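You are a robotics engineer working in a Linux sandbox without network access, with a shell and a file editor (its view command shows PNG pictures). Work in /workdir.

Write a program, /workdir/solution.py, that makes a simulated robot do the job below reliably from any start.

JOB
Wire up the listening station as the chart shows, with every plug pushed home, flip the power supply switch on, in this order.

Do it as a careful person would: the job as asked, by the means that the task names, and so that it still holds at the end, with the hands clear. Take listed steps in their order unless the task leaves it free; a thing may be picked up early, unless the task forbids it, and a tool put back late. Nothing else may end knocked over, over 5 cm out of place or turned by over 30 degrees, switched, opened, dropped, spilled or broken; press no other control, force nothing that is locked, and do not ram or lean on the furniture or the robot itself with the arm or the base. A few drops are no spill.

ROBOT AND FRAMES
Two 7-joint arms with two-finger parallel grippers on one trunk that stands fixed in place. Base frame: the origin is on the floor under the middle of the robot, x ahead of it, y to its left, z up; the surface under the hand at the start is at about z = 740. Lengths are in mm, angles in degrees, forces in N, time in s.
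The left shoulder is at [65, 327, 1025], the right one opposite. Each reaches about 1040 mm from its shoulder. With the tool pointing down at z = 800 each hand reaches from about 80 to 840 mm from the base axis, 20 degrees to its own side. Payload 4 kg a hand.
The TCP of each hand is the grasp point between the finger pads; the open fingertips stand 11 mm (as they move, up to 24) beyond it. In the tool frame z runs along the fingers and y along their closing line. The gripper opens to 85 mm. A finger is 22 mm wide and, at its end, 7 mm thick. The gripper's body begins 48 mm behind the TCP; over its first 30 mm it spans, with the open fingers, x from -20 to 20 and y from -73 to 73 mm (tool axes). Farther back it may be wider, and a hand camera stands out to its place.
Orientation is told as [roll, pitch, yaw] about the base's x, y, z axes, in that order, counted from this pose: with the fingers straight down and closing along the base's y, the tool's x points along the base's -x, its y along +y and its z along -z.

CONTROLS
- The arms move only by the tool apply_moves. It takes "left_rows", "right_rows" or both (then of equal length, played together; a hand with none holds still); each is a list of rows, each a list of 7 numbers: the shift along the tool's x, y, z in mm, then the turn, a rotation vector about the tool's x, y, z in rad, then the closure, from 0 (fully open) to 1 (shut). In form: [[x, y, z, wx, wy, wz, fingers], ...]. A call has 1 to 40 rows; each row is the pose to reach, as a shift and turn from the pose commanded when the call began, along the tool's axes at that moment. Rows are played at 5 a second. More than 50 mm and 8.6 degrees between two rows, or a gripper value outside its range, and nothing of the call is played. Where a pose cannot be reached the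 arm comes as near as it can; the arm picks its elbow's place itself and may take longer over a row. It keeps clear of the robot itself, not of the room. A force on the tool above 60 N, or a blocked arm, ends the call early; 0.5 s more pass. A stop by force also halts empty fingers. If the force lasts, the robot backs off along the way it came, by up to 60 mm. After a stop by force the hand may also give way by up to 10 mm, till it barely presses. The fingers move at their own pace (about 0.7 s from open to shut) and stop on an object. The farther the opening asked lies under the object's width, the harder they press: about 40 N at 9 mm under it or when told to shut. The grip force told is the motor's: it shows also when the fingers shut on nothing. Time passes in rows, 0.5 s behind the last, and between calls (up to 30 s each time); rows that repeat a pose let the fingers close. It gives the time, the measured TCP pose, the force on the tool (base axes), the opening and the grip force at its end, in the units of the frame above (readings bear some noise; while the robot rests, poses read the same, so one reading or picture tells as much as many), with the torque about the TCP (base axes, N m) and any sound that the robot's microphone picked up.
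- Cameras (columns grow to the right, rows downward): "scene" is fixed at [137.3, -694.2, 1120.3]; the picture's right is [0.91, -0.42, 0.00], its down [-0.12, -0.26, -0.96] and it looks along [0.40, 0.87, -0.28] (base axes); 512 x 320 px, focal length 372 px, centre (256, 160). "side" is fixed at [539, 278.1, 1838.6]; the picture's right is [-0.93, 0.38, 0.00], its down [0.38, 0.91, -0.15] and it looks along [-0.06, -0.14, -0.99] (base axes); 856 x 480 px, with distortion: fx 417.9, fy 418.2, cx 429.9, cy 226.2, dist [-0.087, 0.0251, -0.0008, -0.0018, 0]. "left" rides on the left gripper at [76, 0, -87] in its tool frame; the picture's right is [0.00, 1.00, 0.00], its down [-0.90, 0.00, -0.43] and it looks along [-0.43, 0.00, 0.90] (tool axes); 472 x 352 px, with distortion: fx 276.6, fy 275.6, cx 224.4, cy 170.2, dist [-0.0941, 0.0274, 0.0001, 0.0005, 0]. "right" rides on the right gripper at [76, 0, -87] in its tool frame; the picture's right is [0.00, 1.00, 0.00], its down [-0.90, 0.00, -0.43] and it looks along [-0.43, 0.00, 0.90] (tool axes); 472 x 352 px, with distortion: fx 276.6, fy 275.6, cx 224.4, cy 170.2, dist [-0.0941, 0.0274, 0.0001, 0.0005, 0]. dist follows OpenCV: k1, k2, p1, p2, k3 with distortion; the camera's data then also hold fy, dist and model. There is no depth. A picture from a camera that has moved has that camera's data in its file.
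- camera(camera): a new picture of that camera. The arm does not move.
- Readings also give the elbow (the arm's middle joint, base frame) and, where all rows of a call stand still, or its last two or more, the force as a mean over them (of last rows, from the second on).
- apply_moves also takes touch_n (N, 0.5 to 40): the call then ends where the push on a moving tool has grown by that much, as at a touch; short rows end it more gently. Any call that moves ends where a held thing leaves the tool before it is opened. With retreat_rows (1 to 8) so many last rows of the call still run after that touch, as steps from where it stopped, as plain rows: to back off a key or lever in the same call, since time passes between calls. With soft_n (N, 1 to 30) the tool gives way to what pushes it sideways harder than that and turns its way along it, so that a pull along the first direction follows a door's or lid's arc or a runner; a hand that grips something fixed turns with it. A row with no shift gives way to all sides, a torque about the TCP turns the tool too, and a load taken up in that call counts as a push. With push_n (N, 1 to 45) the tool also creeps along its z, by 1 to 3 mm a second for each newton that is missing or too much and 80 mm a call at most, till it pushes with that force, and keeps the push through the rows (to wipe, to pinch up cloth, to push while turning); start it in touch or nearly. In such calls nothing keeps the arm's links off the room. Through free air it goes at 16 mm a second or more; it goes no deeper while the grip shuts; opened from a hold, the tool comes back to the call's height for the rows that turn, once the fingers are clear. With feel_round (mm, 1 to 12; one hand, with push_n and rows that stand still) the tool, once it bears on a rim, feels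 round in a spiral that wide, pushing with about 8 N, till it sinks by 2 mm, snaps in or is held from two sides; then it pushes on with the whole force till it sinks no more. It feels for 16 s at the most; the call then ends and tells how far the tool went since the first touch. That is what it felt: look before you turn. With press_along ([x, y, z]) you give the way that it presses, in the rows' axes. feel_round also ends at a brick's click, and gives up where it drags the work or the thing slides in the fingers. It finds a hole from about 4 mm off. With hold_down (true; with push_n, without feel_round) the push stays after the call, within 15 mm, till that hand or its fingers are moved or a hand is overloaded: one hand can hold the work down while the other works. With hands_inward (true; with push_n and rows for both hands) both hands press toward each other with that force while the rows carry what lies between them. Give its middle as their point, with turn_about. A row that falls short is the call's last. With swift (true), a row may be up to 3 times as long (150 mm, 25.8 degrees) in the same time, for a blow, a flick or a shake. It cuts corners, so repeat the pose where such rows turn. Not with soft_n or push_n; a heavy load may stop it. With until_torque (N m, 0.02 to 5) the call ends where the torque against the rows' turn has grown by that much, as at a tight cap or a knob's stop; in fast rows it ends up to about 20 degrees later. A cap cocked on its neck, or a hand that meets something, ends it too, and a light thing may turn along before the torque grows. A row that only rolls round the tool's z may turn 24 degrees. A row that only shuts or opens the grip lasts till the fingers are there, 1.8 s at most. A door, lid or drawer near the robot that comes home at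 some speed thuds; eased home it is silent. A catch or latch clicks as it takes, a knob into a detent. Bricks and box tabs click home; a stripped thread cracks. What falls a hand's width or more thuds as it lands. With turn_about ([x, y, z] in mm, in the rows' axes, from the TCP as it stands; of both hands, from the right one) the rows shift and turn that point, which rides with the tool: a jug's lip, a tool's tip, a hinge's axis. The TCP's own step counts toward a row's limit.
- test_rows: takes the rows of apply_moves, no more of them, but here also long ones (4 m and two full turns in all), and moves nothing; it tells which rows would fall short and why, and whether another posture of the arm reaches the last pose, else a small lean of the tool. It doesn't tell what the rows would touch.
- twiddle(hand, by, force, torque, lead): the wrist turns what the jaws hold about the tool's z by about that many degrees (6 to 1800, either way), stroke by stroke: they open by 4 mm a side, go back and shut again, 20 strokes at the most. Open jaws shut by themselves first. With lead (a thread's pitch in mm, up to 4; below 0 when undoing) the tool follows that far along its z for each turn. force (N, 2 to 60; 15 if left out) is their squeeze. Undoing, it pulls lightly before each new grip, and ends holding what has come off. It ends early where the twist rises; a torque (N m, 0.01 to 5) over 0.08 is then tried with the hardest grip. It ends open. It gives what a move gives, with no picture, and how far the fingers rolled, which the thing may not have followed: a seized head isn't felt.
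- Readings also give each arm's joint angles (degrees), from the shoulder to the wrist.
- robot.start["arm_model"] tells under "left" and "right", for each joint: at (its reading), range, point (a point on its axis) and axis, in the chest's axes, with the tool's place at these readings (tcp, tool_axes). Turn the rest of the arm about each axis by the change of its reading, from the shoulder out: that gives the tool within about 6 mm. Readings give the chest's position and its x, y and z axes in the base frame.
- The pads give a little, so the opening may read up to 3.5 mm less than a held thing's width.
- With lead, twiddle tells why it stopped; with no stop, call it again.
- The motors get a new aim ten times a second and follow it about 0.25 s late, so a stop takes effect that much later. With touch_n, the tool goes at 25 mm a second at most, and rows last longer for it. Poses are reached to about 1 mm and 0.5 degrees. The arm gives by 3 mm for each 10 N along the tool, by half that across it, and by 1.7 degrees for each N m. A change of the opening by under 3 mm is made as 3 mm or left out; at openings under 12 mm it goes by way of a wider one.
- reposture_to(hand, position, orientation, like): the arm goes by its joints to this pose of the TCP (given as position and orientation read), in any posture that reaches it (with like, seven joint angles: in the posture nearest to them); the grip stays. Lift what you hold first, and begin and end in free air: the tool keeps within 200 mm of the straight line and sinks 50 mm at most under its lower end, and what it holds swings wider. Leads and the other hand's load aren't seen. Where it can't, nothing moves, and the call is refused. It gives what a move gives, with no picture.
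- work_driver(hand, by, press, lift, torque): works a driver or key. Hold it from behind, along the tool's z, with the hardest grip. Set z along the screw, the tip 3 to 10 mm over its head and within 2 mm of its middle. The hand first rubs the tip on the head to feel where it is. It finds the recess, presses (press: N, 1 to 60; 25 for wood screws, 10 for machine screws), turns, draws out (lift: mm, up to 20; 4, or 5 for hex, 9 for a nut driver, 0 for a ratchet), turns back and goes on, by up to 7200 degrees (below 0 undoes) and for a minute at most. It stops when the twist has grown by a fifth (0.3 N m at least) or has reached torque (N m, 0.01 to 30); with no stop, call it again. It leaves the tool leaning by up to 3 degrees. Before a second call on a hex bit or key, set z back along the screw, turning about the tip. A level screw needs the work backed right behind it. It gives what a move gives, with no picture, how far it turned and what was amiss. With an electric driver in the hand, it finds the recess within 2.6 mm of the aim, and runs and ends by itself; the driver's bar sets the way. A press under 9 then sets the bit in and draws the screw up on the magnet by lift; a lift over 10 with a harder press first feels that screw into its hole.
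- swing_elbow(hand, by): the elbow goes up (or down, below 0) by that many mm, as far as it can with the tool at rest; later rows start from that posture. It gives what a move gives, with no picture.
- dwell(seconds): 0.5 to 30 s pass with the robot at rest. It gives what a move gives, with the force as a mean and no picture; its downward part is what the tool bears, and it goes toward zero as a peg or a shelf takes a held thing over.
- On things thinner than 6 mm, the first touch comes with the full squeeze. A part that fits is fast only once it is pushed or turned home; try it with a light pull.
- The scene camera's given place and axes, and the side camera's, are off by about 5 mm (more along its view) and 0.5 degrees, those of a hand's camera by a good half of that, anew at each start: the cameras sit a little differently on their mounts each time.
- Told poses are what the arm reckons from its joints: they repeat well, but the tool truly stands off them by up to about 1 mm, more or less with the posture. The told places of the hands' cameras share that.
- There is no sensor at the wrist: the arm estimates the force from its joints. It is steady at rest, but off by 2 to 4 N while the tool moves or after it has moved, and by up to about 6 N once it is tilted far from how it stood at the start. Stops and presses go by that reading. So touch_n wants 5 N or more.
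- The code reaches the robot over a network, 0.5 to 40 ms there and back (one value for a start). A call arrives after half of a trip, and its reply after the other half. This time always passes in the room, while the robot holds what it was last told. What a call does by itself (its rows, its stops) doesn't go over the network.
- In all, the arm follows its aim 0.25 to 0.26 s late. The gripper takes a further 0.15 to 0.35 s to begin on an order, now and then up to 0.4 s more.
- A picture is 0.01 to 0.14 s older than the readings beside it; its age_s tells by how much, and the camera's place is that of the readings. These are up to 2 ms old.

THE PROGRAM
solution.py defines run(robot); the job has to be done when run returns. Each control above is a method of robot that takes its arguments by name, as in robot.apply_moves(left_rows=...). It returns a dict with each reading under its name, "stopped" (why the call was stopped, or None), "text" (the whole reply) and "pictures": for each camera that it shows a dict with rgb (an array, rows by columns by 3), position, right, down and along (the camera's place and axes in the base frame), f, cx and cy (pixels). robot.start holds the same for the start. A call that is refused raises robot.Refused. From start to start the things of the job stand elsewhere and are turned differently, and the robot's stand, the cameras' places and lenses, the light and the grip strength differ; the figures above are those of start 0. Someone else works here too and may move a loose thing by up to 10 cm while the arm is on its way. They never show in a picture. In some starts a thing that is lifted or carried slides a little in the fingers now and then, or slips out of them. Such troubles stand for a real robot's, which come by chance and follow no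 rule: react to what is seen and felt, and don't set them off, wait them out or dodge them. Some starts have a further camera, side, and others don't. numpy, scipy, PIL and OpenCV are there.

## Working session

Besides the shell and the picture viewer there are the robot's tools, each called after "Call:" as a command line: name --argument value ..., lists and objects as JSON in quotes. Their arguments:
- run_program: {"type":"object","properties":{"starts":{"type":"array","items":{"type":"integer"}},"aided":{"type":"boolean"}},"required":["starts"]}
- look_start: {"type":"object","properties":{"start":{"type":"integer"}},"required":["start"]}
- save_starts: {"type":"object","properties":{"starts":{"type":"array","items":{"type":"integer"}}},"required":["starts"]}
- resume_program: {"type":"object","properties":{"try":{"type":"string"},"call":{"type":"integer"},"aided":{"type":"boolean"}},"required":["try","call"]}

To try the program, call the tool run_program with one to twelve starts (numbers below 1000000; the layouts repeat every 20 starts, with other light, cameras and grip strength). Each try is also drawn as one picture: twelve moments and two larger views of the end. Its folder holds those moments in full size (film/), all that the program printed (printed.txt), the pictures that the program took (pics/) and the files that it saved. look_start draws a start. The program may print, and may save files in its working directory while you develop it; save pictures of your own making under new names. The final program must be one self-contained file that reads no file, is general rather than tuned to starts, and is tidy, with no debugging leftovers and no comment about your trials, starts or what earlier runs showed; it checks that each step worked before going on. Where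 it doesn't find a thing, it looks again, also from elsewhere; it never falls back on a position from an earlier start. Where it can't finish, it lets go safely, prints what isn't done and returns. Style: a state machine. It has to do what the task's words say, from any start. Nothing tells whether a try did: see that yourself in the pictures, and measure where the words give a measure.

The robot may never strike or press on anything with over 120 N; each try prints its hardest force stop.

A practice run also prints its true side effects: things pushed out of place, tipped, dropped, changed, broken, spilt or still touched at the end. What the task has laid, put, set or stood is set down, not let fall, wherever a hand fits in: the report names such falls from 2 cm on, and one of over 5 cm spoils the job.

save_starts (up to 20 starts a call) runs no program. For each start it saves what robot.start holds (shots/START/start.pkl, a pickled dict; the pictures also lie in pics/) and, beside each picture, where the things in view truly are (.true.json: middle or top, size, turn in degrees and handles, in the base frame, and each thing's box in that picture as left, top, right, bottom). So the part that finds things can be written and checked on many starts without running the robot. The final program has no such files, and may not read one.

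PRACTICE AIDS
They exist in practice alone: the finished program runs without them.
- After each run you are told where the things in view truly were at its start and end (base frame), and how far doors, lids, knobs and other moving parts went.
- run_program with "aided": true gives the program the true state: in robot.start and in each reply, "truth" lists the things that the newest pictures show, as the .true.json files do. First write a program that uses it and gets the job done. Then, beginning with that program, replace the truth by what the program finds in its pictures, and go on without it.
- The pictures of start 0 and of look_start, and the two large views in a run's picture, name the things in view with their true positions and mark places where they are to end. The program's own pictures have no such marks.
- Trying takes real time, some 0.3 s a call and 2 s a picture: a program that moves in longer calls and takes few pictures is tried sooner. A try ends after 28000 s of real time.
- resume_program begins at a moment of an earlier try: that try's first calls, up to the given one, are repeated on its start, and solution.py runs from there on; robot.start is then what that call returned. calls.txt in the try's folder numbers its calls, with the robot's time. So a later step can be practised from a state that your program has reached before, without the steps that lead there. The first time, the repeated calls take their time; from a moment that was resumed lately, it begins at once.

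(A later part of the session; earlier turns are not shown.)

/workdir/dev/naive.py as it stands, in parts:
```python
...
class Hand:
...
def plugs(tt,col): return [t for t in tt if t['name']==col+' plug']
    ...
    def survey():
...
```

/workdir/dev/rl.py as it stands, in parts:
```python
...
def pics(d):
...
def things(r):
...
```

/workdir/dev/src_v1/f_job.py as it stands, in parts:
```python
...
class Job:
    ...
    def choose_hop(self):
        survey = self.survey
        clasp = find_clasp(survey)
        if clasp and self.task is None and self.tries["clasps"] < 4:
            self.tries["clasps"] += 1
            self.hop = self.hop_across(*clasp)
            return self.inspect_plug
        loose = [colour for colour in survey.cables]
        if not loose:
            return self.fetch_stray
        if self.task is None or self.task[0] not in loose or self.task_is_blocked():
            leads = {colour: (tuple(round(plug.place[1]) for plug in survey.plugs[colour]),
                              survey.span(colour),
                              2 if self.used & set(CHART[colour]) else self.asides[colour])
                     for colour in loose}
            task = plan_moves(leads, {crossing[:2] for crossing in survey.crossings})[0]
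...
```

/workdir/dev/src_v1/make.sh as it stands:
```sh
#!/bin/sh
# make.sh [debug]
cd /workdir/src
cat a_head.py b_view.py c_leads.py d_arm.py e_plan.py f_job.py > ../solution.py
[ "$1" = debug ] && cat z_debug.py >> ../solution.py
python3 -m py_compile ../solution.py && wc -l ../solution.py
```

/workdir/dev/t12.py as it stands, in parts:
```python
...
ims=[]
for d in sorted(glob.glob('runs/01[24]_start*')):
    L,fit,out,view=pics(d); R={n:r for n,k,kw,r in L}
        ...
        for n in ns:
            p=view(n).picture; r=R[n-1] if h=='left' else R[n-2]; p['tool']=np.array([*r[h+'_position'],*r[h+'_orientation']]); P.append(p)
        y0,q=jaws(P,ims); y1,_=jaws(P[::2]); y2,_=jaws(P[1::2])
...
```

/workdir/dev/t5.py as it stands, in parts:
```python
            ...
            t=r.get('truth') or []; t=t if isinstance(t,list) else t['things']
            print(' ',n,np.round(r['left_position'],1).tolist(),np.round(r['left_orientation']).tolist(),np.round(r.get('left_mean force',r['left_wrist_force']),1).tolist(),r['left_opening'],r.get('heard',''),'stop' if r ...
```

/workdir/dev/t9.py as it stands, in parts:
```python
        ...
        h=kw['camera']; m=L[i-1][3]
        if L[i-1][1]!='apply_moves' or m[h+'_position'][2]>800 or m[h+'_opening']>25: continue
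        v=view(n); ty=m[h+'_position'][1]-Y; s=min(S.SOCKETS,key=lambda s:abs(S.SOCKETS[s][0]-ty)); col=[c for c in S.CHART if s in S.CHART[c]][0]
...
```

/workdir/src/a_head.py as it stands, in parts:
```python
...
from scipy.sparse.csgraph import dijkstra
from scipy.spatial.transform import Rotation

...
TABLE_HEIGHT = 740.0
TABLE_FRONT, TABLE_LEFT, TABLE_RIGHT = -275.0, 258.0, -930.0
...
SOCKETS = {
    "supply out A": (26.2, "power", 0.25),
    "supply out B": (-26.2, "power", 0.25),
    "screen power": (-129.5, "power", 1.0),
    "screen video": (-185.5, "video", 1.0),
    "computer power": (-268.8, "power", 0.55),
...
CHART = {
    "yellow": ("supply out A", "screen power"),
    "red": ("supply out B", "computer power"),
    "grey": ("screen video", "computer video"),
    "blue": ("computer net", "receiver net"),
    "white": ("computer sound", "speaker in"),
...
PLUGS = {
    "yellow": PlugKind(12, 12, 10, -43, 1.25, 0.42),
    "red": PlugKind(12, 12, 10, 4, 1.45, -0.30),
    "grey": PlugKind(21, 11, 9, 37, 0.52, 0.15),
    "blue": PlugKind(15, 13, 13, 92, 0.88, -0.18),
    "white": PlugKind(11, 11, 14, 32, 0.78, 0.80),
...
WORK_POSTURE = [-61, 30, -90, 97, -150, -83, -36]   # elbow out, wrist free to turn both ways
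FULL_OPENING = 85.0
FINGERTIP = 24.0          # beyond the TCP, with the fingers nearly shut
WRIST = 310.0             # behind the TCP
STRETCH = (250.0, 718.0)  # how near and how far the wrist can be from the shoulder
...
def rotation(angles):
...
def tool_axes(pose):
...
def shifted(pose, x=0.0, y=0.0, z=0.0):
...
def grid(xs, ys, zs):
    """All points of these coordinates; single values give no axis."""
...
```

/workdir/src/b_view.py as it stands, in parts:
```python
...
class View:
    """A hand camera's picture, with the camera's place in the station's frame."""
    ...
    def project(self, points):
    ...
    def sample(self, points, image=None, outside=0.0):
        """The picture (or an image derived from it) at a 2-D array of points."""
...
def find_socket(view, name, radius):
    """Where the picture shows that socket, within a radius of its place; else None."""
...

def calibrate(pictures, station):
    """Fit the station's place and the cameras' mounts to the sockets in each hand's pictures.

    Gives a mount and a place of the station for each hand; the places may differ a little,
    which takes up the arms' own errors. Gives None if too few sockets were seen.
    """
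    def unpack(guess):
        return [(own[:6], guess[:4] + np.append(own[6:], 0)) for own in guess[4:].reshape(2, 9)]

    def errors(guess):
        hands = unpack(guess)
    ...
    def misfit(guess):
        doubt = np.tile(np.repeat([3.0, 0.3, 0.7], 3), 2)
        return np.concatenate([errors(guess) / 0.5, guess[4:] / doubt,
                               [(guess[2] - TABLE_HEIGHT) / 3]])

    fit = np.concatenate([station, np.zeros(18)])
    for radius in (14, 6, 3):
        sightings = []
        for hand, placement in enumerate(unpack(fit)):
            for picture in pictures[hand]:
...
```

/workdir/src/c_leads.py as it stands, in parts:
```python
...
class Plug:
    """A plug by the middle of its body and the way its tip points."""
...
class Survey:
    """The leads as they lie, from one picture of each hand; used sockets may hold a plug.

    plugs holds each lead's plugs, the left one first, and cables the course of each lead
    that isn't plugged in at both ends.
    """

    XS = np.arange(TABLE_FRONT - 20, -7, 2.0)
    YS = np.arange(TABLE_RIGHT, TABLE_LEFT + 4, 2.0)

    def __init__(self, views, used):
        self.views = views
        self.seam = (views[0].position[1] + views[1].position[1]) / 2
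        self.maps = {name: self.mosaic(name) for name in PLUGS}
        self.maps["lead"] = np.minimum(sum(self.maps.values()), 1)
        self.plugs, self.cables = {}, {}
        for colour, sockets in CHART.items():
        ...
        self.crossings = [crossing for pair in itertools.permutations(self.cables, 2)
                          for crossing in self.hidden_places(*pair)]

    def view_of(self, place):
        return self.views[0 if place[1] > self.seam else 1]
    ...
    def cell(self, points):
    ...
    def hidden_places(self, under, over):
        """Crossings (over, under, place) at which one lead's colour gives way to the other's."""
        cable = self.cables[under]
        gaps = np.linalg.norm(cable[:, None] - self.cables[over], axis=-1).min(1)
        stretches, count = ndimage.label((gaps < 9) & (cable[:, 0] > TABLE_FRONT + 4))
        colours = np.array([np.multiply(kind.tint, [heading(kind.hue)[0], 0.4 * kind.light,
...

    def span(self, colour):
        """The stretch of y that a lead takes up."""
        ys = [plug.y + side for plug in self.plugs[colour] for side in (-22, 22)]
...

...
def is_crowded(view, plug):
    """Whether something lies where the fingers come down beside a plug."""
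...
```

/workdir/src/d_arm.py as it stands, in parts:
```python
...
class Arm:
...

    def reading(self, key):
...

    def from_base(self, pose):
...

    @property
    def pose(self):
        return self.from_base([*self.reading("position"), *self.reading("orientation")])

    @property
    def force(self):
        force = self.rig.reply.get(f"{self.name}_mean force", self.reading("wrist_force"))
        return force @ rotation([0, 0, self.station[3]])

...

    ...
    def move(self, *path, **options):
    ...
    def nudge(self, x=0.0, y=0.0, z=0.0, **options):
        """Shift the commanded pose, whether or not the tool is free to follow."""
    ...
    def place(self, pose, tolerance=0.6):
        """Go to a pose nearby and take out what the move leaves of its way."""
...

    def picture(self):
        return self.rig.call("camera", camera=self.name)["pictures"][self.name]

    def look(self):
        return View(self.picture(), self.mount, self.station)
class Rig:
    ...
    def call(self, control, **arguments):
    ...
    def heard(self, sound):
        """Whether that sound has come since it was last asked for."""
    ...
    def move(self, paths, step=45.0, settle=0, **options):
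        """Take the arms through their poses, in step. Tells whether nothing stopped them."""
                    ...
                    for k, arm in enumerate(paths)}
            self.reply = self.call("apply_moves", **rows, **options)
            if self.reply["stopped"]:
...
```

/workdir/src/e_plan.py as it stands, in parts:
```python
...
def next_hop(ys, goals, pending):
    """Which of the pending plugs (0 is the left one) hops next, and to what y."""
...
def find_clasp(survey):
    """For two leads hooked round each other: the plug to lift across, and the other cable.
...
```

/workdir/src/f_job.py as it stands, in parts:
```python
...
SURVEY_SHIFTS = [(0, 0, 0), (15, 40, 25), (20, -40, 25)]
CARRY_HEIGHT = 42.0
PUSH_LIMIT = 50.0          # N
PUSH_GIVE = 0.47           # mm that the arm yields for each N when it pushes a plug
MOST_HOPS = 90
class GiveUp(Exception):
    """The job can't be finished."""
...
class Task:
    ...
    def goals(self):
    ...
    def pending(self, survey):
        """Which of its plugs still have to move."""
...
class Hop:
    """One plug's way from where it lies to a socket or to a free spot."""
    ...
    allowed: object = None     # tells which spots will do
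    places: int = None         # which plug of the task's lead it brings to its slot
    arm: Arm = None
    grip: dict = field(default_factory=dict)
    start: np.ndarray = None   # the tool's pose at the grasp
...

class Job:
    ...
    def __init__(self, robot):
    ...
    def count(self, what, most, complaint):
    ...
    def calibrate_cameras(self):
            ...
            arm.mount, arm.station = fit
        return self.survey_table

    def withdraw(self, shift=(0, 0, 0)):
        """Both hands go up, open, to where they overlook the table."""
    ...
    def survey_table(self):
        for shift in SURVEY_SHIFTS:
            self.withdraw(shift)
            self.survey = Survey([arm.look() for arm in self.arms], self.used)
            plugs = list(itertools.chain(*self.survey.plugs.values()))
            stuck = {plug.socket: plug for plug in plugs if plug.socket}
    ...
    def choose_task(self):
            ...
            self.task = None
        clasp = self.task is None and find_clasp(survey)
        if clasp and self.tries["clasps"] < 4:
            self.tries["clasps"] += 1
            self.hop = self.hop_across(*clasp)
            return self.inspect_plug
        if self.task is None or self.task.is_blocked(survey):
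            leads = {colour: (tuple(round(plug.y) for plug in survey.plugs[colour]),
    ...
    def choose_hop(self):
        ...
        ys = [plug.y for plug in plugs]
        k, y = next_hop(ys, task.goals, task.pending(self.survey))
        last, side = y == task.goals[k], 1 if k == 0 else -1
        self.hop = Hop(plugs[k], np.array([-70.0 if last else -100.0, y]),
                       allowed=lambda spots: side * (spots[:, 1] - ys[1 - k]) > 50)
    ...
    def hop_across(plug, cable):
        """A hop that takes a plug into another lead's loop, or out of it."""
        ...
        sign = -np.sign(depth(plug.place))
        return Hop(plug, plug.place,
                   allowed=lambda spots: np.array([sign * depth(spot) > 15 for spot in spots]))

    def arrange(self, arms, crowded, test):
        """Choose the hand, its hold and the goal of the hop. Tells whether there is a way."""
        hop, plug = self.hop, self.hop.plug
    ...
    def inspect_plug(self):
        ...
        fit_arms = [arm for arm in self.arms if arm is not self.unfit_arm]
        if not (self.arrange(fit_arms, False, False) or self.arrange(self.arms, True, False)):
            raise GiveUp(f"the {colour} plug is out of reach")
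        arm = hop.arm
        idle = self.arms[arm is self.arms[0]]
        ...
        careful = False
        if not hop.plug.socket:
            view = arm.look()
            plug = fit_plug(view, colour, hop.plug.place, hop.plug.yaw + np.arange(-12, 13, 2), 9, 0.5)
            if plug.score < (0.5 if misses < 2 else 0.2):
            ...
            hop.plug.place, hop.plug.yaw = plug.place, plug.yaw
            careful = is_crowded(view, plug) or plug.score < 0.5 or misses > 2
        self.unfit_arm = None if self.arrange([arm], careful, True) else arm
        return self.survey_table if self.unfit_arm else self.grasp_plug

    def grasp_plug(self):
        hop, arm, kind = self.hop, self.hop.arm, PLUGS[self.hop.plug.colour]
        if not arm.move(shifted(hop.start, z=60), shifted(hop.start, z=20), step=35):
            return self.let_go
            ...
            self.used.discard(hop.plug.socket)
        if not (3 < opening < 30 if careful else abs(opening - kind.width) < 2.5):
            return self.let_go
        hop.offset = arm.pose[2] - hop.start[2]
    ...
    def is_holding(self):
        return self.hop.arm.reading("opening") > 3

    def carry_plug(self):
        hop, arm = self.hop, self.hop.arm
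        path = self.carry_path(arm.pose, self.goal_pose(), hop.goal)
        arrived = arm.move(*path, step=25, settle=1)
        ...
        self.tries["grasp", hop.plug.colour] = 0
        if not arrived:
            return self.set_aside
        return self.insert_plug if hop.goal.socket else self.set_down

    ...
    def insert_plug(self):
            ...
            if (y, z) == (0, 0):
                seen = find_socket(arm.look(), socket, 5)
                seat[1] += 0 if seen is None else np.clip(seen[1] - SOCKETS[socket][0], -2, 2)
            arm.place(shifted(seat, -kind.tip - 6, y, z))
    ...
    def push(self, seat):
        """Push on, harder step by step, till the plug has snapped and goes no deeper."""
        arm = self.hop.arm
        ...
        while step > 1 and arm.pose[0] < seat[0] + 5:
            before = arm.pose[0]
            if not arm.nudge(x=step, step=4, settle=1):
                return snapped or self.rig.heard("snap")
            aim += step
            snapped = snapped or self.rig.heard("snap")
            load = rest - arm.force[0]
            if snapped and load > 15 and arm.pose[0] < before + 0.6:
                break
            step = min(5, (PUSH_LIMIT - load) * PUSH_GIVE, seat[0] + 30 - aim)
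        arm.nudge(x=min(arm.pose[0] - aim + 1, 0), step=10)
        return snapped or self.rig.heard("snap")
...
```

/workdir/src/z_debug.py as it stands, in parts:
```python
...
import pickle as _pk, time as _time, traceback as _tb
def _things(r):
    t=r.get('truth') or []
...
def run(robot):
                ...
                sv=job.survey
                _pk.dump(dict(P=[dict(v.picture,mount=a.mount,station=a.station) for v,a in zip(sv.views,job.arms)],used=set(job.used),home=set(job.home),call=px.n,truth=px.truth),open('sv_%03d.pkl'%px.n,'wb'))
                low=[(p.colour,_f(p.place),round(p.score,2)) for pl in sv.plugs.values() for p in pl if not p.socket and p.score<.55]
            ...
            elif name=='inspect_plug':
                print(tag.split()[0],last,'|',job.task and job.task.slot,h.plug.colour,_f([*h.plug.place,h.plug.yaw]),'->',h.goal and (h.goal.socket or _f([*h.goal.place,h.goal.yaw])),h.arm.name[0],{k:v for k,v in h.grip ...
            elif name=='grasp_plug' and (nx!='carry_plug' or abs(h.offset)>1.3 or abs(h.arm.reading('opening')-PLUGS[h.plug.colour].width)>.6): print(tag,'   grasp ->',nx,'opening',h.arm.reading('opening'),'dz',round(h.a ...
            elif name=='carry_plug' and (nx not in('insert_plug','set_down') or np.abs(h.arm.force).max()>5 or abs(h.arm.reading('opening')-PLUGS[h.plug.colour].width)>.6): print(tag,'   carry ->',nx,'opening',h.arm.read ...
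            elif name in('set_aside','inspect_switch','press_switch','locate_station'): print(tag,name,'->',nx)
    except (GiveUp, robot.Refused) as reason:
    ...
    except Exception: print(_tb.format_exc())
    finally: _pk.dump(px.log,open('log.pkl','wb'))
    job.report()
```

View /workdir/dev/m.png

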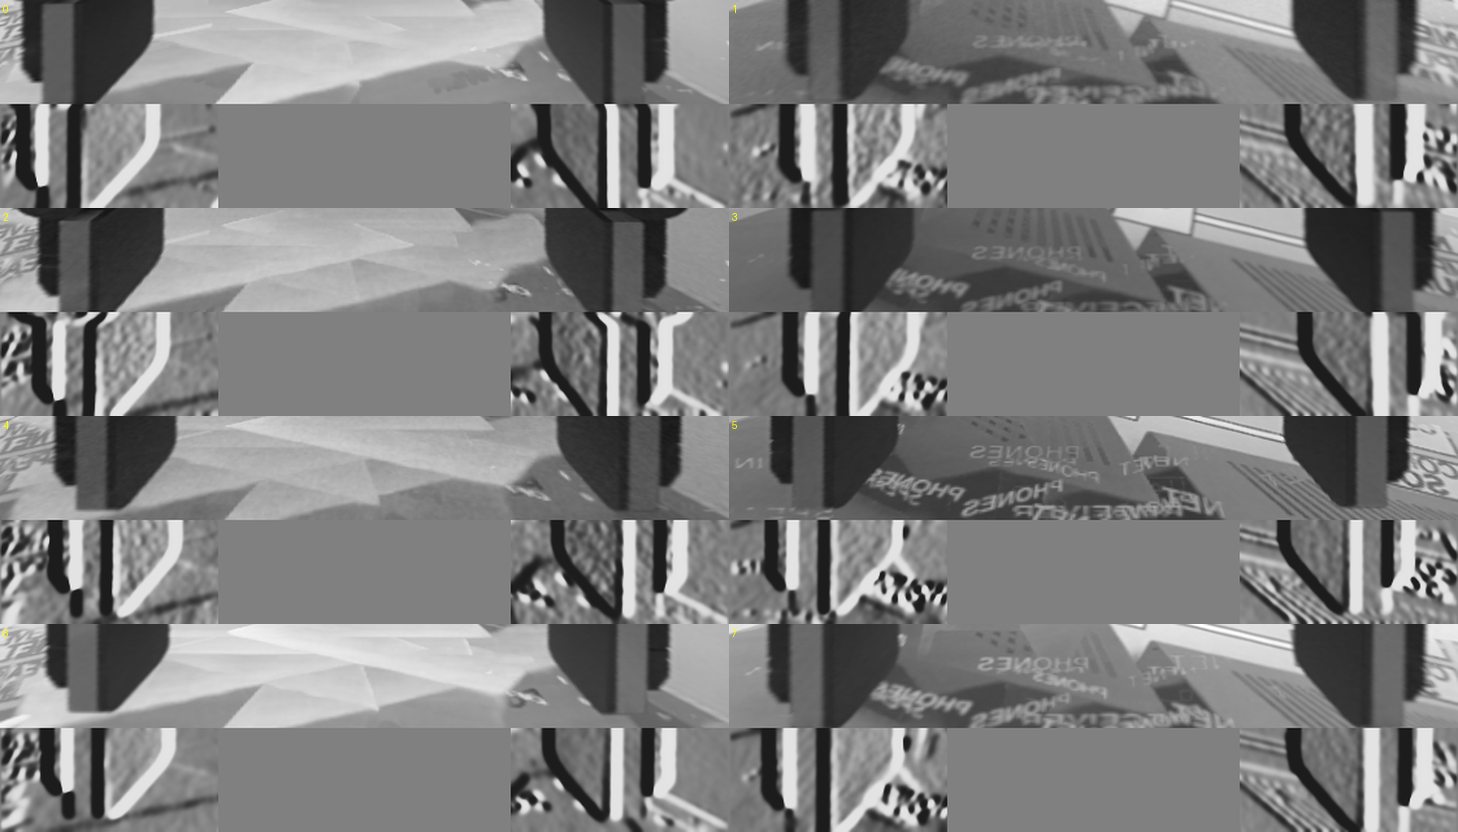

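```bash
cd /workdir; cp -r src dev/src_v2; python3 - <<'E'
import re
p='src/b_view.py'; s=open(p).read()
s=s.replace('''def calibrate(pictures, station):
    """Fit the station's place and the cameras' mounts to the sockets in each hand's pictures.
''','''def find_jaws(pictures):
    """The middle between the open fingers, and its pixel, by their mirrored edges.

    The fingers keep their place in a hand's pictures, while all else averages out.
    """
    view, tool = View(pictures[0], np.zeros(6), np.zeros(4)), pictures[0]["tool"]
    ys = np.arange(-280, 281) * 0.25
    face = tool[:3] + grid(FINGER_WIDTH / 2, ys, np.arange(-15, 10)) @ tool_axes(tool).T
    mean = np.mean([np.log(picture["rgb"].mean(-1) + 5) for picture in pictures], 0)
    edges = ndimage.gaussian_filter(view.sample(face, mean.astype(np.float32)), 2, order=(1, 0))
    edges = np.tanh(edges / 0.02) * (np.abs(ys) > 30)[:, None]
    mirrored = -sum(np.convolve(column, column) for column in edges.T)
    offset = (mirrored[len(ys) - 65:len(ys) + 64].argmax() - 64) * 0.125
    middle, seen = (tool[:3] + tool_axes(tool) @ [FINGER_WIDTH / 2, y, 0] for y in (0, offset))
    return middle, view.project(seen)


def calibrate(pictures, station):
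    """Fit the station's place and the cameras' mounts to the sockets and the fingers.
''')
s=s.replace('''        doubt = np.tile(np.repeat([3.0, 0.3, 0.7], 3), 2)
        return np.concatenate([errors(guess) / 0.5, guess[4:] / doubt,
                               [(guess[2] - TABLE_HEIGHT) / 3]])

''','''        doubt = np.tile(np.repeat([3.0, 0.3, 0.7], 3), 2)
        sideways = [(View(own[0], mount, np.zeros(4)).project(middle) - pixel)[0]
                    for own, (mount, _), (middle, pixel) in zip(pictures, unpack(guess), jaws)]
        return np.concatenate([errors(guess) / 0.5, np.divide(sideways, 0.1), guess[4:] / doubt,
                               [(guess[2] - TABLE_HEIGHT) / 3]])

    jaws = [find_jaws(own) for own in pictures]
''')
open(p,'w').write(s)
p='src/a_head.py'; s=open(p).read()
s=s.replace('''FULL_OPENING = 85.0
''','''FULL_OPENING = 85.0
FINGER_WIDTH = 22.0
''')
open(p,'w').write(s)
p='src/d_arm.py'; s=open(p).read()
s=s.replace('''    def picture(self):
        return self.rig.call("camera", camera=self.name)["pictures"][self.name]
''','''    def picture(self):
        picture = self.rig.call("camera", camera=self.name)["pictures"][self.name]
        return dict(picture, tool=self.base_pose)
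''')
s=s.replace('''    @property
    def pose(self):
        return self.from_base([*self.reading("position"), *self.reading("orientation")])
''','''    @property
    def base_pose(self):
        return np.concatenate([self.reading("position"), self.reading("orientation")])

    @property
    def pose(self):
        return self.from_base(self.base_pose)
''')
open(p,'w').write(s)
E
src/make.sh
cat > dev/t13.py <<'E'
from rl import *
R=[]
for d in sorted(glob.glob('runs/01[24]_start*')):
    L,fit,out,view=pics(d); RR={n:r for n,k,kw,r in L}; PP=[]
    for h in fit:
        ns=[n for n in sorted(out) if out[n][0]==h][1:7]; P=[]
        for n in ns:
            p=view(n).picture; r=RR[n-1] if h=='left' else RR[n-2]; p['tool']=np.array([*r[h+'_position'],*r[h+'_orientation']]); P.append(p)
        PP.append(P)
    Y=round(fit['left'][1][1]/5)*5
    new=dict(zip(fit,S.calibrate(PP,fit['left'][1]+[2,-2,0,0])))
    print(d[-7:],[(np.round(new[h][1][:3]-[round(fit['left'][1][0]/5)*5,Y,740],1).tolist(),round(new[h][1][3],2)) for h in fit],[round(fit[h][1][1]-Y,1) for h in fit])
    for i,(n,k,kw,r) in enumerate(L):
        if k!='camera': continue
        h=kw['camera']; m=L[i-1][3]
        if L[i-1][1]!='apply_moves' or m[h+'_position'][2]>800 or m[h+'_opening']>25: continue
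        ty=m[h+'_position'][1]-Y; s=min(S.SOCKETS,key=lambda s:abs(S.SOCKETS[s][0]-ty)); col=[c for c in S.CHART if s in S.CHART[c]][0]
        T=min((t for t in things(r) if t['name']==col+' plug'),key=lambda t:np.linalg.norm(np.subtract(t['centre'],m[h+'_position'])))
        e=T['centre'][1]-Y-S.SOCKETS[s][0]; row=[h=='right']
        for F in (fit,new):
            v=S.View(view(n).picture,*F[h]); tcp=(np.array(m[h+'_position'])-F[h][1][:3])@S.rotation([0,0,F[h][1][3]])
            seen=S.find_socket(v,s,5); dy=0 if seen is None else seen[1]-S.SOCKETS[s][0]
            e0=e-(tcp[1]-S.SOCKETS[s][0]); row+=[e0,e0+dy]
        R.append(row)
R=np.array(R,float)
for a in (0,1):
    r=R[R[:,0]==a]; print(a,len(r),[ '%s %.2f/%.2f max %.1f'%(n,r[:,k+1].mean(),r[:,k+1].std(),np.abs(r[:,k+1]).max()) for k,n in enumerate(['old','old+dy','new','new+dy'])])
E
python3 dev/t13.py
```

```text
1310 ../solution.py
start12 [([-0.1, 0.3, -1.0], np.float64(-0.05)), ([0.0, -0.6, -0.5], np.float64(-0.05))] [np.float64(-0.0), np.float64(-0.6)]
start15 [([-0.7, 1.0, -1.2], np.float64(0.06)), ([-1.7, -0.6, -0.2], np.float64(0.06))] [np.float64(1.1), np.float64(0.1)]
_start5 [([0.6, 0.9, -0.6], np.float64(-0.03)), ([0.7, -0.5, -0.0], np.float64(-0.03))] [np.float64(0.8), np.float64(-0.3)]
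start21 [([0.0, -0.1, -0.8], np.float64(-0.05)), ([1.2, -0.9, 0.8], np.float64(-0.05))] [np.float64(-0.0), np.float64(-0.5)]
start26 [([-0.7, 0.4, -0.6], np.float64(0.14)), ([-0.8, -0.4, -0.1], np.float64(0.14))] [np.float64(0.6), np.float64(0.0)]
start27 [([-0.5, 0.1, -0.3], np.float64(-0.03)), ([0.5, -1.8, 0.5], np.float64(-0.03))] [np.float64(-0.4), np.float64(-2.5)]
start35 [([0.4, 0.7, -0.2], np.float64(0.07)), ([-0.8, -0.4, 0.2], np.float64(0.07))] [np.float64(0.9), np.float64(0.1)]
0 30 ['old 0.51/0.42 max 1.4', 'old+dy 0.22/0.60 max 1.4', 'new 0.55/0.32 max 1.2', 'new+dy 0.27/0.49 max 1.2']
1 34 ['old 0.07/0.49 max 1.0', 'old+dy 0.44/0.57 max 1.5', 'new -0.39/0.38 max 1.2', 'new+dy -0.26/0.45 max 1.2']
```

```bash
cd /workdir; python3 - <<'E'
def sub(p,a,b,n=1):
    s=open(p).read(); assert s.count(a)>=1,(p,a); open(p,'w').write(s.replace(a,b))
p='src/c_leads.py'
sub(p,'''    plugs holds each lead's plugs, the left one first, and cables the course of each lead
    that isn't plugged in at both ends.
''','''    plugs holds each lead's plugs, the left one first, cables the course of each lead that
    isn't plugged in at both ends, and crossings (over, under, place) where these cross.
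''')
sub(p,'def __init__(self, views, used):','def __init__(self, views, used, earlier=()):')
sub(p,'''                          for crossing in self.hidden_places(*pair)]
''','''                          for crossing in self.hidden_places(*pair)]
        self.crossings += list(self.rim_crossings(earlier))
''')
sub(p,'''        """Crossings (over, under, place) at which one lead's colour gives way to the other's."""
        cable = self.cables[under]
        gaps = np.linalg.norm(cable[:, None] - self.cables[over], axis=-1).min(1)
''','''        """Crossings at which one lead's colour gives way to the other's."""
        cable = self.cables[under]
        gaps = cdist(cable, self.cables[over]).min(1)
''')
sub(p,'''    def span(self, colour):
''','''    def rim_crossings(self, earlier):
        """Colours tell little on the table's rim: leads that meet there lie as they did before."""
        for pair in itertools.combinations(self.cables, 2):
            first, second = (self.cables[colour] for colour in pair)
            meeting = first[(first[:, 0] < TABLE_FRONT + 8) & (cdist(first, second).min(1) < 9)]
            known, seen = ([crossing for crossing in crossings if set(crossing[:2]) == set(pair)]
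                           for crossings in (earlier, self.crossings))
            if len(meeting) and known and all(cdist(meeting, [spot]).min() > 20 for *_, spot in seen):
                over, under, _ = min(known, key=lambda crossing: cdist(meeting, [crossing[2]]).min())
                yield over, under, meeting[len(meeting) // 2]

    def cable_pieces(self, plug):
        """Free pieces of the cable behind a loose plug, each told as a plug that points to it."""
        cable = self.cables[plug.colour][::1 if plug is self.plugs[plug.colour][0] else -1]
        others = ndimage.maximum_filter(self.maps["lead"] - self.maps[plug.colour], 17)
        steps = range(35, min(len(cable) - 35, 110), 4)
        for k in sorted(steps, key=lambda k: others[self.cell(cable[k])] > 0.5):
            ahead = cable[k - 4] - cable[k + 4]
            yield Plug(plug.colour, cable[k], np.degrees(np.arctan2(ahead[1], ahead[0])))

    def span(self, colour):
''')
sub('src/a_head.py','''from scipy.spatial.transform''','''from scipy.spatial.distance import cdist
from scipy.spatial.transform''')
p='src/f_job.py'
sub(p,'''    places: int = None         # which plug of the task's lead it brings to its slot
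''','''    places: int = None         # which plug of the task's lead it brings to its slot
    by_cable: bool = False     # the fingers take the cable, and the plug trails
''')
sub(p,'''        for shift in SURVEY_SHIFTS:
            self.withdraw(shift)
            self.survey = Survey([arm.look() for arm in self.arms], self.used)
''','''        earlier = self.survey.crossings if self.survey else ()
        for shift in SURVEY_SHIFTS:
            self.withdraw(shift)
            self.survey = Survey([arm.look() for arm in self.arms], self.used, earlier)
''')
sub(p,'''        clasp = self.task is None and find_clasp(survey)
        if clasp and self.tries["clasps"] < 4:
            self.tries["clasps"] += 1
            self.hop = self.hop_across(*clasp)
            return self.inspect_plug
''','''        clasp = find_clasp(survey)
        if clasp and self.tries["clasps"] < 6:
            self.tries["clasps"] += 1
            self.task, self.hop = None, self.hop_across(*clasp)
            return self.inspect_plug
''')
sub(p,'''        k, y = next_hop(ys, task.goals, task.pending(self.survey))
        last, side = y == task.goals[k], 1 if k == 0 else -1
''','''        pending = task.pending(self.survey)
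        k, y = next_hop(ys, task.goals, pending)
        last, side = y == task.goals[k] or len(pending) == 1, 1 if k == 0 else -1
        if task.slot is not None and abs(y - ys[k]) < 15:
            task.placed.add(k)
            return self.choose_task
''')
sub(p,'''    def arrange(self, arms, crowded, test):
''','''    def choose_cable(self):
        """Draw a plug that the fingers can't get at into the open, by its cable."""
        plug = self.hop.plug
        if not plug.socket and not self.hop.by_cable:
            for piece in self.survey.cable_pieces(plug):
                self.hop = Hop(piece, np.array([CABLE_SPOT, piece.y]), by_cable=True)
                if self.arrange(self.arms, False, False):
                    return self.inspect_plug
        raise GiveUp(f"the {plug.colour} plug is out of reach")

    def arrange(self, arms, crowded, test):
''')
sub(p,'''CARRY_HEIGHT = 42.0
''','''CARRY_HEIGHT = 42.0
CABLE_SPOT = -190.0        # x at which a cable is set down, so that its plug lies in the open
''')
sub(p,'''        if not (self.arrange(fit_arms, False, False) or self.arrange(self.arms, True, False)):
            raise GiveUp(f"the {colour} plug is out of reach")
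''','''        in_reach = self.arrange(fit_arms, False, False) or self.arrange(self.arms, True, False)
        if not in_reach or (misses % 5 == 4 and not hop.plug.socket and not hop.by_cable):
            return self.choose_cable
''')
sub(p,'''        if not hop.plug.socket:
            view = arm.look()
''','''        if not hop.plug.socket and not hop.by_cable:
            view = arm.look()
''')
sub(p,'''            careful = is_crowded(view, plug) or plug.score < 0.5 or misses > 2
''','''            careful = is_crowded(view, plug) or plug.score < 0.5 or misses > 2
            if plug.score < 0.5:
                hop.wish[0] = CABLE_SPOT
''')
sub(p,'''        hop, arm, kind = self.hop, self.hop.arm, PLUGS[self.hop.plug.colour]
        if not arm.move(shifted(hop.start''','''        hop, arm = self.hop, self.hop.arm
        if not arm.move(shifted(hop.start''')
sub(p,'''        if not (3 < opening < 30 if careful else abs(opening - kind.width) < 2.5):
''','''        if not (self.is_holding() and opening < 30 if careful or hop.by_cable else self.holds_body()):
''')
sub(p,'''        return self.hop.arm.reading("opening") > 3
''','''        return self.hop.arm.reading("opening") > 1.5

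    def holds_body(self):
        return abs(self.hop.arm.reading("opening") - PLUGS[self.hop.plug.colour].width) < 2.5
''')
sub(p,'''        if not arrived:
            return self.set_aside
''','''        if not arrived or (hop.goal.socket and not self.holds_body()):
            return self.set_aside
''')
sub(p,'''np.clip(seen[1] - SOCKETS[socket][0], -2, 2)''','''0.6 * (seen[1] - SOCKETS[socket][0])''')
sub(p,'''find_socket(arm.look(), socket, 5)''','''find_socket(arm.look(), socket, 4)''')
sub(p,'''        """Push on, harder step by step, till the plug has snapped and goes no deeper."""''','''        """Push on, harder step by step, till the plug has snapped, and then one step more."""''')
sub(p,'''            before = arm.pose[0]
            if not arm.nudge(x=step, step=4, settle=1):
                return snapped or self.rig.heard("snap")
            aim += step
            snapped = snapped or self.rig.heard("snap")
            load = rest - arm.force[0]
            if snapped and load > 15 and arm.pose[0] < before + 0.6:
                break
            step = min(5, (PUSH_LIMIT - load) * PUSH_GIVE, seat[0] + 30 - aim)
''','''            if not arm.nudge(x=step, step=4, settle=1):
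                return snapped or self.rig.heard("snap")
            aim += step
            if snapped:
                break
            snapped = self.rig.heard("snap")
            load = rest - arm.force[0]
            step = min(5, (PUSH_LIMIT - load) * PUSH_GIVE, seat[0] + 30 - aim)
''')
sub(p,'''        return Hop(plug, plug.place,
''','''        return Hop(plug, plug.place.copy(),
''')
p='src/z_debug.py'
sub(p,'''call=px.n,truth=px.truth)''','''call=px.n,truth=px.truth,crossings=sv.crossings)''')
sub(p,'''elif name in('set_aside',''','''elif name in('choose_cable','set_aside',''')
sub(p,'''print(tag.split()[0],last,'|',job.task and job.task.slot,h.plug.colour''','''print(tag.split()[0],last,'|',job.task and job.task.slot,h.plug.colour+'~'*h.by_cable''')
sub(p,'''h.arm.name[0],{k:v''','''h.arm and h.arm.name[0],{k:v''')
E
src/make.sh; cat > dev/t14.py <<'E'
from svs import *
e=()
for f in sorted(glob.glob('runs/014_start27/sv_*.pkl')):
    V,D=load(f); sv=S.Survey(V,D['used'],e); e=sv.crossings
    c=S.find_clasp(sv)
    print(f[-7:],[(o[0],u[0],p.round().tolist()) for o,u,p in e], c and (c[0].colour,c[0].place.round()))
print([(p.place.round(),round(p.yaw)) for p in sv.cable_pieces(sv.plugs['yellow'][0])][:4],[(p.place.round(),p.yaw) for p in sv.plugs['yellow']])
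E
python3 dev/t14.py
```

```text
1354 ../solution.py
026.pkl [('g', 'y', [-213.0, -13.0]), ('w', 'r', [-220.0, -360.0]), ('y', 'g', [-253.0, -24.0])] ('grey', array([-134.,   19.]))
039.pkl [('w', 'r', [-220.0, -360.0]), ('y', 'g', [-275.0, -56.0])] None
052.pkl [('w', 'r', [-220.0, -360.0]), ('y', 'g', [-275.0, -56.0])] None
065.pkl [('w', 'r', [-219.0, -360.0]), ('y', 'g', [-275.0, -56.0])] None
078.pkl [('y', 'g', [-275.0, -56.0])] None
091.pkl [('y', 'g', [-275.0, -56.0])] None
105.pkl [('y', 'g', [-275.0, -56.0])] None
118.pkl [('y', 'g', [-275.0, -56.0])] None
131.pkl [('g', 'y', [-229.0, -136.0]), ('y', 'g', [-218.0, -20.0])] ('yellow', array([-92., -90.]))
144.pkl [('g', 'y', [-121.0, -94.0]), ('g', 'y', [-231.0, -135.0]), ('y', 'g', [-159.0, -73.0])] ('grey', array([ -52., -156.]))
168.pkl [('g', 'y', [-160.0, -114.0]), ('y', 'g', [-147.0, -105.0])] ('yellow', array([-92., -99.]))
191.pkl [] None
196.pkl [] None
201.pkl [] None
214.pkl [] None
[(array([-39., -32.]), -81), (array([-41., -24.]), -84), (array([-41., -16.]), -89), (array([-41.,  -8.]), -90)] [(array([-21., -87.]), np.float64(-66.0)), (array([-115., -151.]), np.float64(-54.0))]
```

```bash
cd /workdir; python3 - <<'E'
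def sub(p,a,b,n=1):
    s=open(p).read(); assert s.count(a)>=1,(p,a); open(p,'w').write(s.replace(a,b))
sub('src/f_job.py','''        raise GiveUp(f"the {plug.colour} plug is out of reach")
''','''        return self.survey_table
''')
E
src/make.sh debug runs/014_start27/sv_214.pkl
```

```text
1427 ../solution.py
```

Call:
resume_program --try "014_start27" --call 212 --aided true

```text
start 27: the program ran to its end; ended at 613 s after 264 calls; force stops 0; side effects: none; picture: runs/015_start27/film.png
truly, at the start (base frame, mm): yellow lead middle [424.0, 362.0, 744.0]; yellow plug middle [540.0, 344.0, 746.0], turned -112.0 degrees; yellow plug middle [510.0, 290.0, 746.0], turned -117.0 degrees; red lead middle [474.0, 52.0, 742.0]; red plug middle [584.0, 16.0, 746.0], turned -125.0 degrees; red plug middle [545.0, -39.0, 746.0], turned -125.0 degrees; grey lead middle [402.0, 480.0, 743.0]; grey plug middle [524.0, 511.0, 745.0], turned -91.0 degrees; grey plug middle [495.0, 453.0, 746.0], turned -82.0 degrees; blue lead middle [476.0, -206.0, 743.0]; blue plug middle [590.0, -179.0, 746.0], turned -94.0 degrees; blue plug middle [586.0, -247.0, 746.0], turned -94.0 degrees; white lead middle [396.0, 142.0, 743.0]; white plug middle [516.0, 119.0, 745.0], turned -118.0 degrees; white plug middle [467.0, 41.0, 746.0], turned -130.0 degrees; power supply switch middle [672.0, 435.0, 804.0], turned to -12.0 degrees (shut -12.0, open 12.0)
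truly, at the end (base frame, mm): yellow lead middle [508.0, 391.0, 754.0]; yellow plug middle [616.0, 461.0, 770.0], turned -90.0 degrees; yellow plug middle [616.0, 306.0, 770.0], turned -90.0 degrees; red lead middle [516.0, 285.0, 757.0]; red plug middle [615.0, 409.0, 771.0], turned -90.0 degrees; red plug middle [616.0, 166.0, 770.0], turned -90.0 degrees; grey lead middle [518.0, 216.0, 753.0]; grey plug middle [615.0, 250.0, 770.0], turned -91.0 degrees; grey plug middle [615.0, 124.0, 770.0], turned -91.0 degrees; blue lead middle [507.0, 2.0, 753.0]; blue plug middle [617.0, 80.0, 770.0], turned -89.0 degrees; blue plug middle [617.0, -80.0, 770.0], turned -90.0 degrees; white lead middle [514.0, -113.0, 752.0]; white plug middle [618.0, -2.0, 770.0], turned -90.0 degrees; white plug middle [618.0, -230.0, 770.0], turned -90.0 degrees; power supply switch middle [674.0, 435.0, 804.0], turned to 12.0 degrees (shut -12.0, open 12.0)
truly, parts that move: power supply switch turns from -12 (shut) to 12 (open) degrees: -12 at the start, -12 to 12 on the way, 12 at the end
294s sv215 h2  | None yellow [-21, -86, -66] -> None None  choose_cable
 294s #215 choose_cable -> inspect_plug
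297s sv215 h2  | None yellow~ [-46, 16, -55] -> [-212, 24, 0] l  
 302s #220    grasp -> carry_plug opening 2.0 dz 0.4 F [-2, 3, 2]
 306s #221    carry -> set_down opening 2.0 F [1, 0, 0]
315s sv227 h2  | None yellow [-115, -150, -60] -> [-60, -114, 0] l {'tilt': 0, 'gap': 5.0, 'along': -2} 
333s sv240 h2  | None yellow [-150, 4, 21] -> supply out A l  
      push True dy -0.6 yz [0.2, 0.2] yaw 0 tilt 90 [(0.5, -15, 'S'), (0.6, -24)]
356s sv260 h3  | None yellow [-60, -116, 8] -> screen power l  
      push True dy -0.2 yz [0.9, 1.2] yaw 0 tilt 88 [(0.9, -14, 'S'), (1.4, -24)]
379s sv280 h4  | None red [-46, -420, -32] -> [-108, -197, 0] l  
399s sv293 h4  | None red [-85, -473, -42] -> computer power l  
      push True dy -0.4 yz [0.2, 0.2] yaw 0 tilt 90 [(-0.6, -18, 'S'), (0.4, -26)]
423s sv313 h5  | None red [-105, -199, 29] -> supply out B l  
      push True dy -0.1 yz [0.6, 0.2] yaw 1 tilt 87 [(0.2, -14, 'S'), (0.4, -24)]
452s sv337 h6  | None white [-66, -634, -2] -> computer sound r  
      push True dy 0.0 yz [0.9, -0.3] yaw 0 tilt 90 [(0.7, -14, 'S'), (1.2, -22)]
477s sv359 h7  | None white [-69, -698, -34] -> speaker in r  
      push True dy 0.1 yz [1.2, -0.3] yaw 0 tilt 90 [(0.5, -13, 'S'), (1.5, -21)]
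499s sv378 h8  | None blue [-66, -815, -16] -> [-92, -587, 0] r  
516s sv391 h8  | None blue [-69, -881, -49] -> [-156, -662, 0] r  
532s sv404 h8  | None blue [-89, -590, 33] -> computer net r  
      push True dy 0.3 yz [0.6, -0.3] yaw 0 tilt 87 [(-0.2, -21, 'S'), (0.5, -28)]
559s sv426 h9  | None blue [-146, -653, -75] -> [-68, -514, 0] r {'tilt': 0, 'gap': 5.0, 'along': -2} 
576s sv439 h9  | None blue [-68, -514, -3] -> receiver net r  
      push True dy 0.0 yz [2.0, -0.3] yaw 0 tilt 88 [(0.9, -11, 'S'), (1.1, -21)]
 596s #461 sv461 h10 
 599s #463 inspect_switch -> press_switch
      ! call 470 None [] click
 609s #473 press_switch -> inspect_switch
 613s #476 inspect_switch -> None
Wired up and switched on.
```

```bash
cd /workdir; python3 - <<'E'
import pickle
L=pickle.load(open('runs/015_start27/log.pkl','rb'))
print([r['left_opening'] for n,k,kw,r in L[-14:]], [r['left_opening'] for n,k,kw,r in L[5:12]])
def sub(p,a,b,n=1):
    s=open(p).read(); assert s.count(a)>=1,(p,a); open(p,'w').write(s.replace(a,b))
sub('src/f_job.py','reading("opening") > 1.5','reading("opening") > 0.9')
p='src/z_debug.py'
sub(p,'''def _things(r):''','''_LINES=[]
def _say(*a): _LINES.append(' '.join(str(x) for x in a))
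def _things(r):''')
s=open(p).read().replace("print(","_say(")
s=s.replace("""    finally: _pk.dump(px.log,open('log.pkl','wb'))
""","""    finally:
        _pk.dump(px.log,open('log.pkl','wb')); open('dbg.txt','w').write('\\n'.join(_LINES)+'\\n')
        odd=[l.strip()[:150] for l in _LINES if any(w in l for w in('push False','grasp ->','carry ->','Stopping','Traceback','set_aside','choose_cable','MISSING','NOT HOME',' survey_table','! '))and 'click' not in l]
        print('hops',job.tries['hops'],'clasps',job.tries['clasps'],'switch',job.tries['switch'],'odd',len(odd)); print('\\n'.join(odd[:6]))
""")
open(p,'w').write(s)
E
src/make.sh debug
```

```text
1426 ../solution.py
Traceback (most recent call last):
  File "<stdin>", line 3, in <module>
KeyError: 'left_opening'
```

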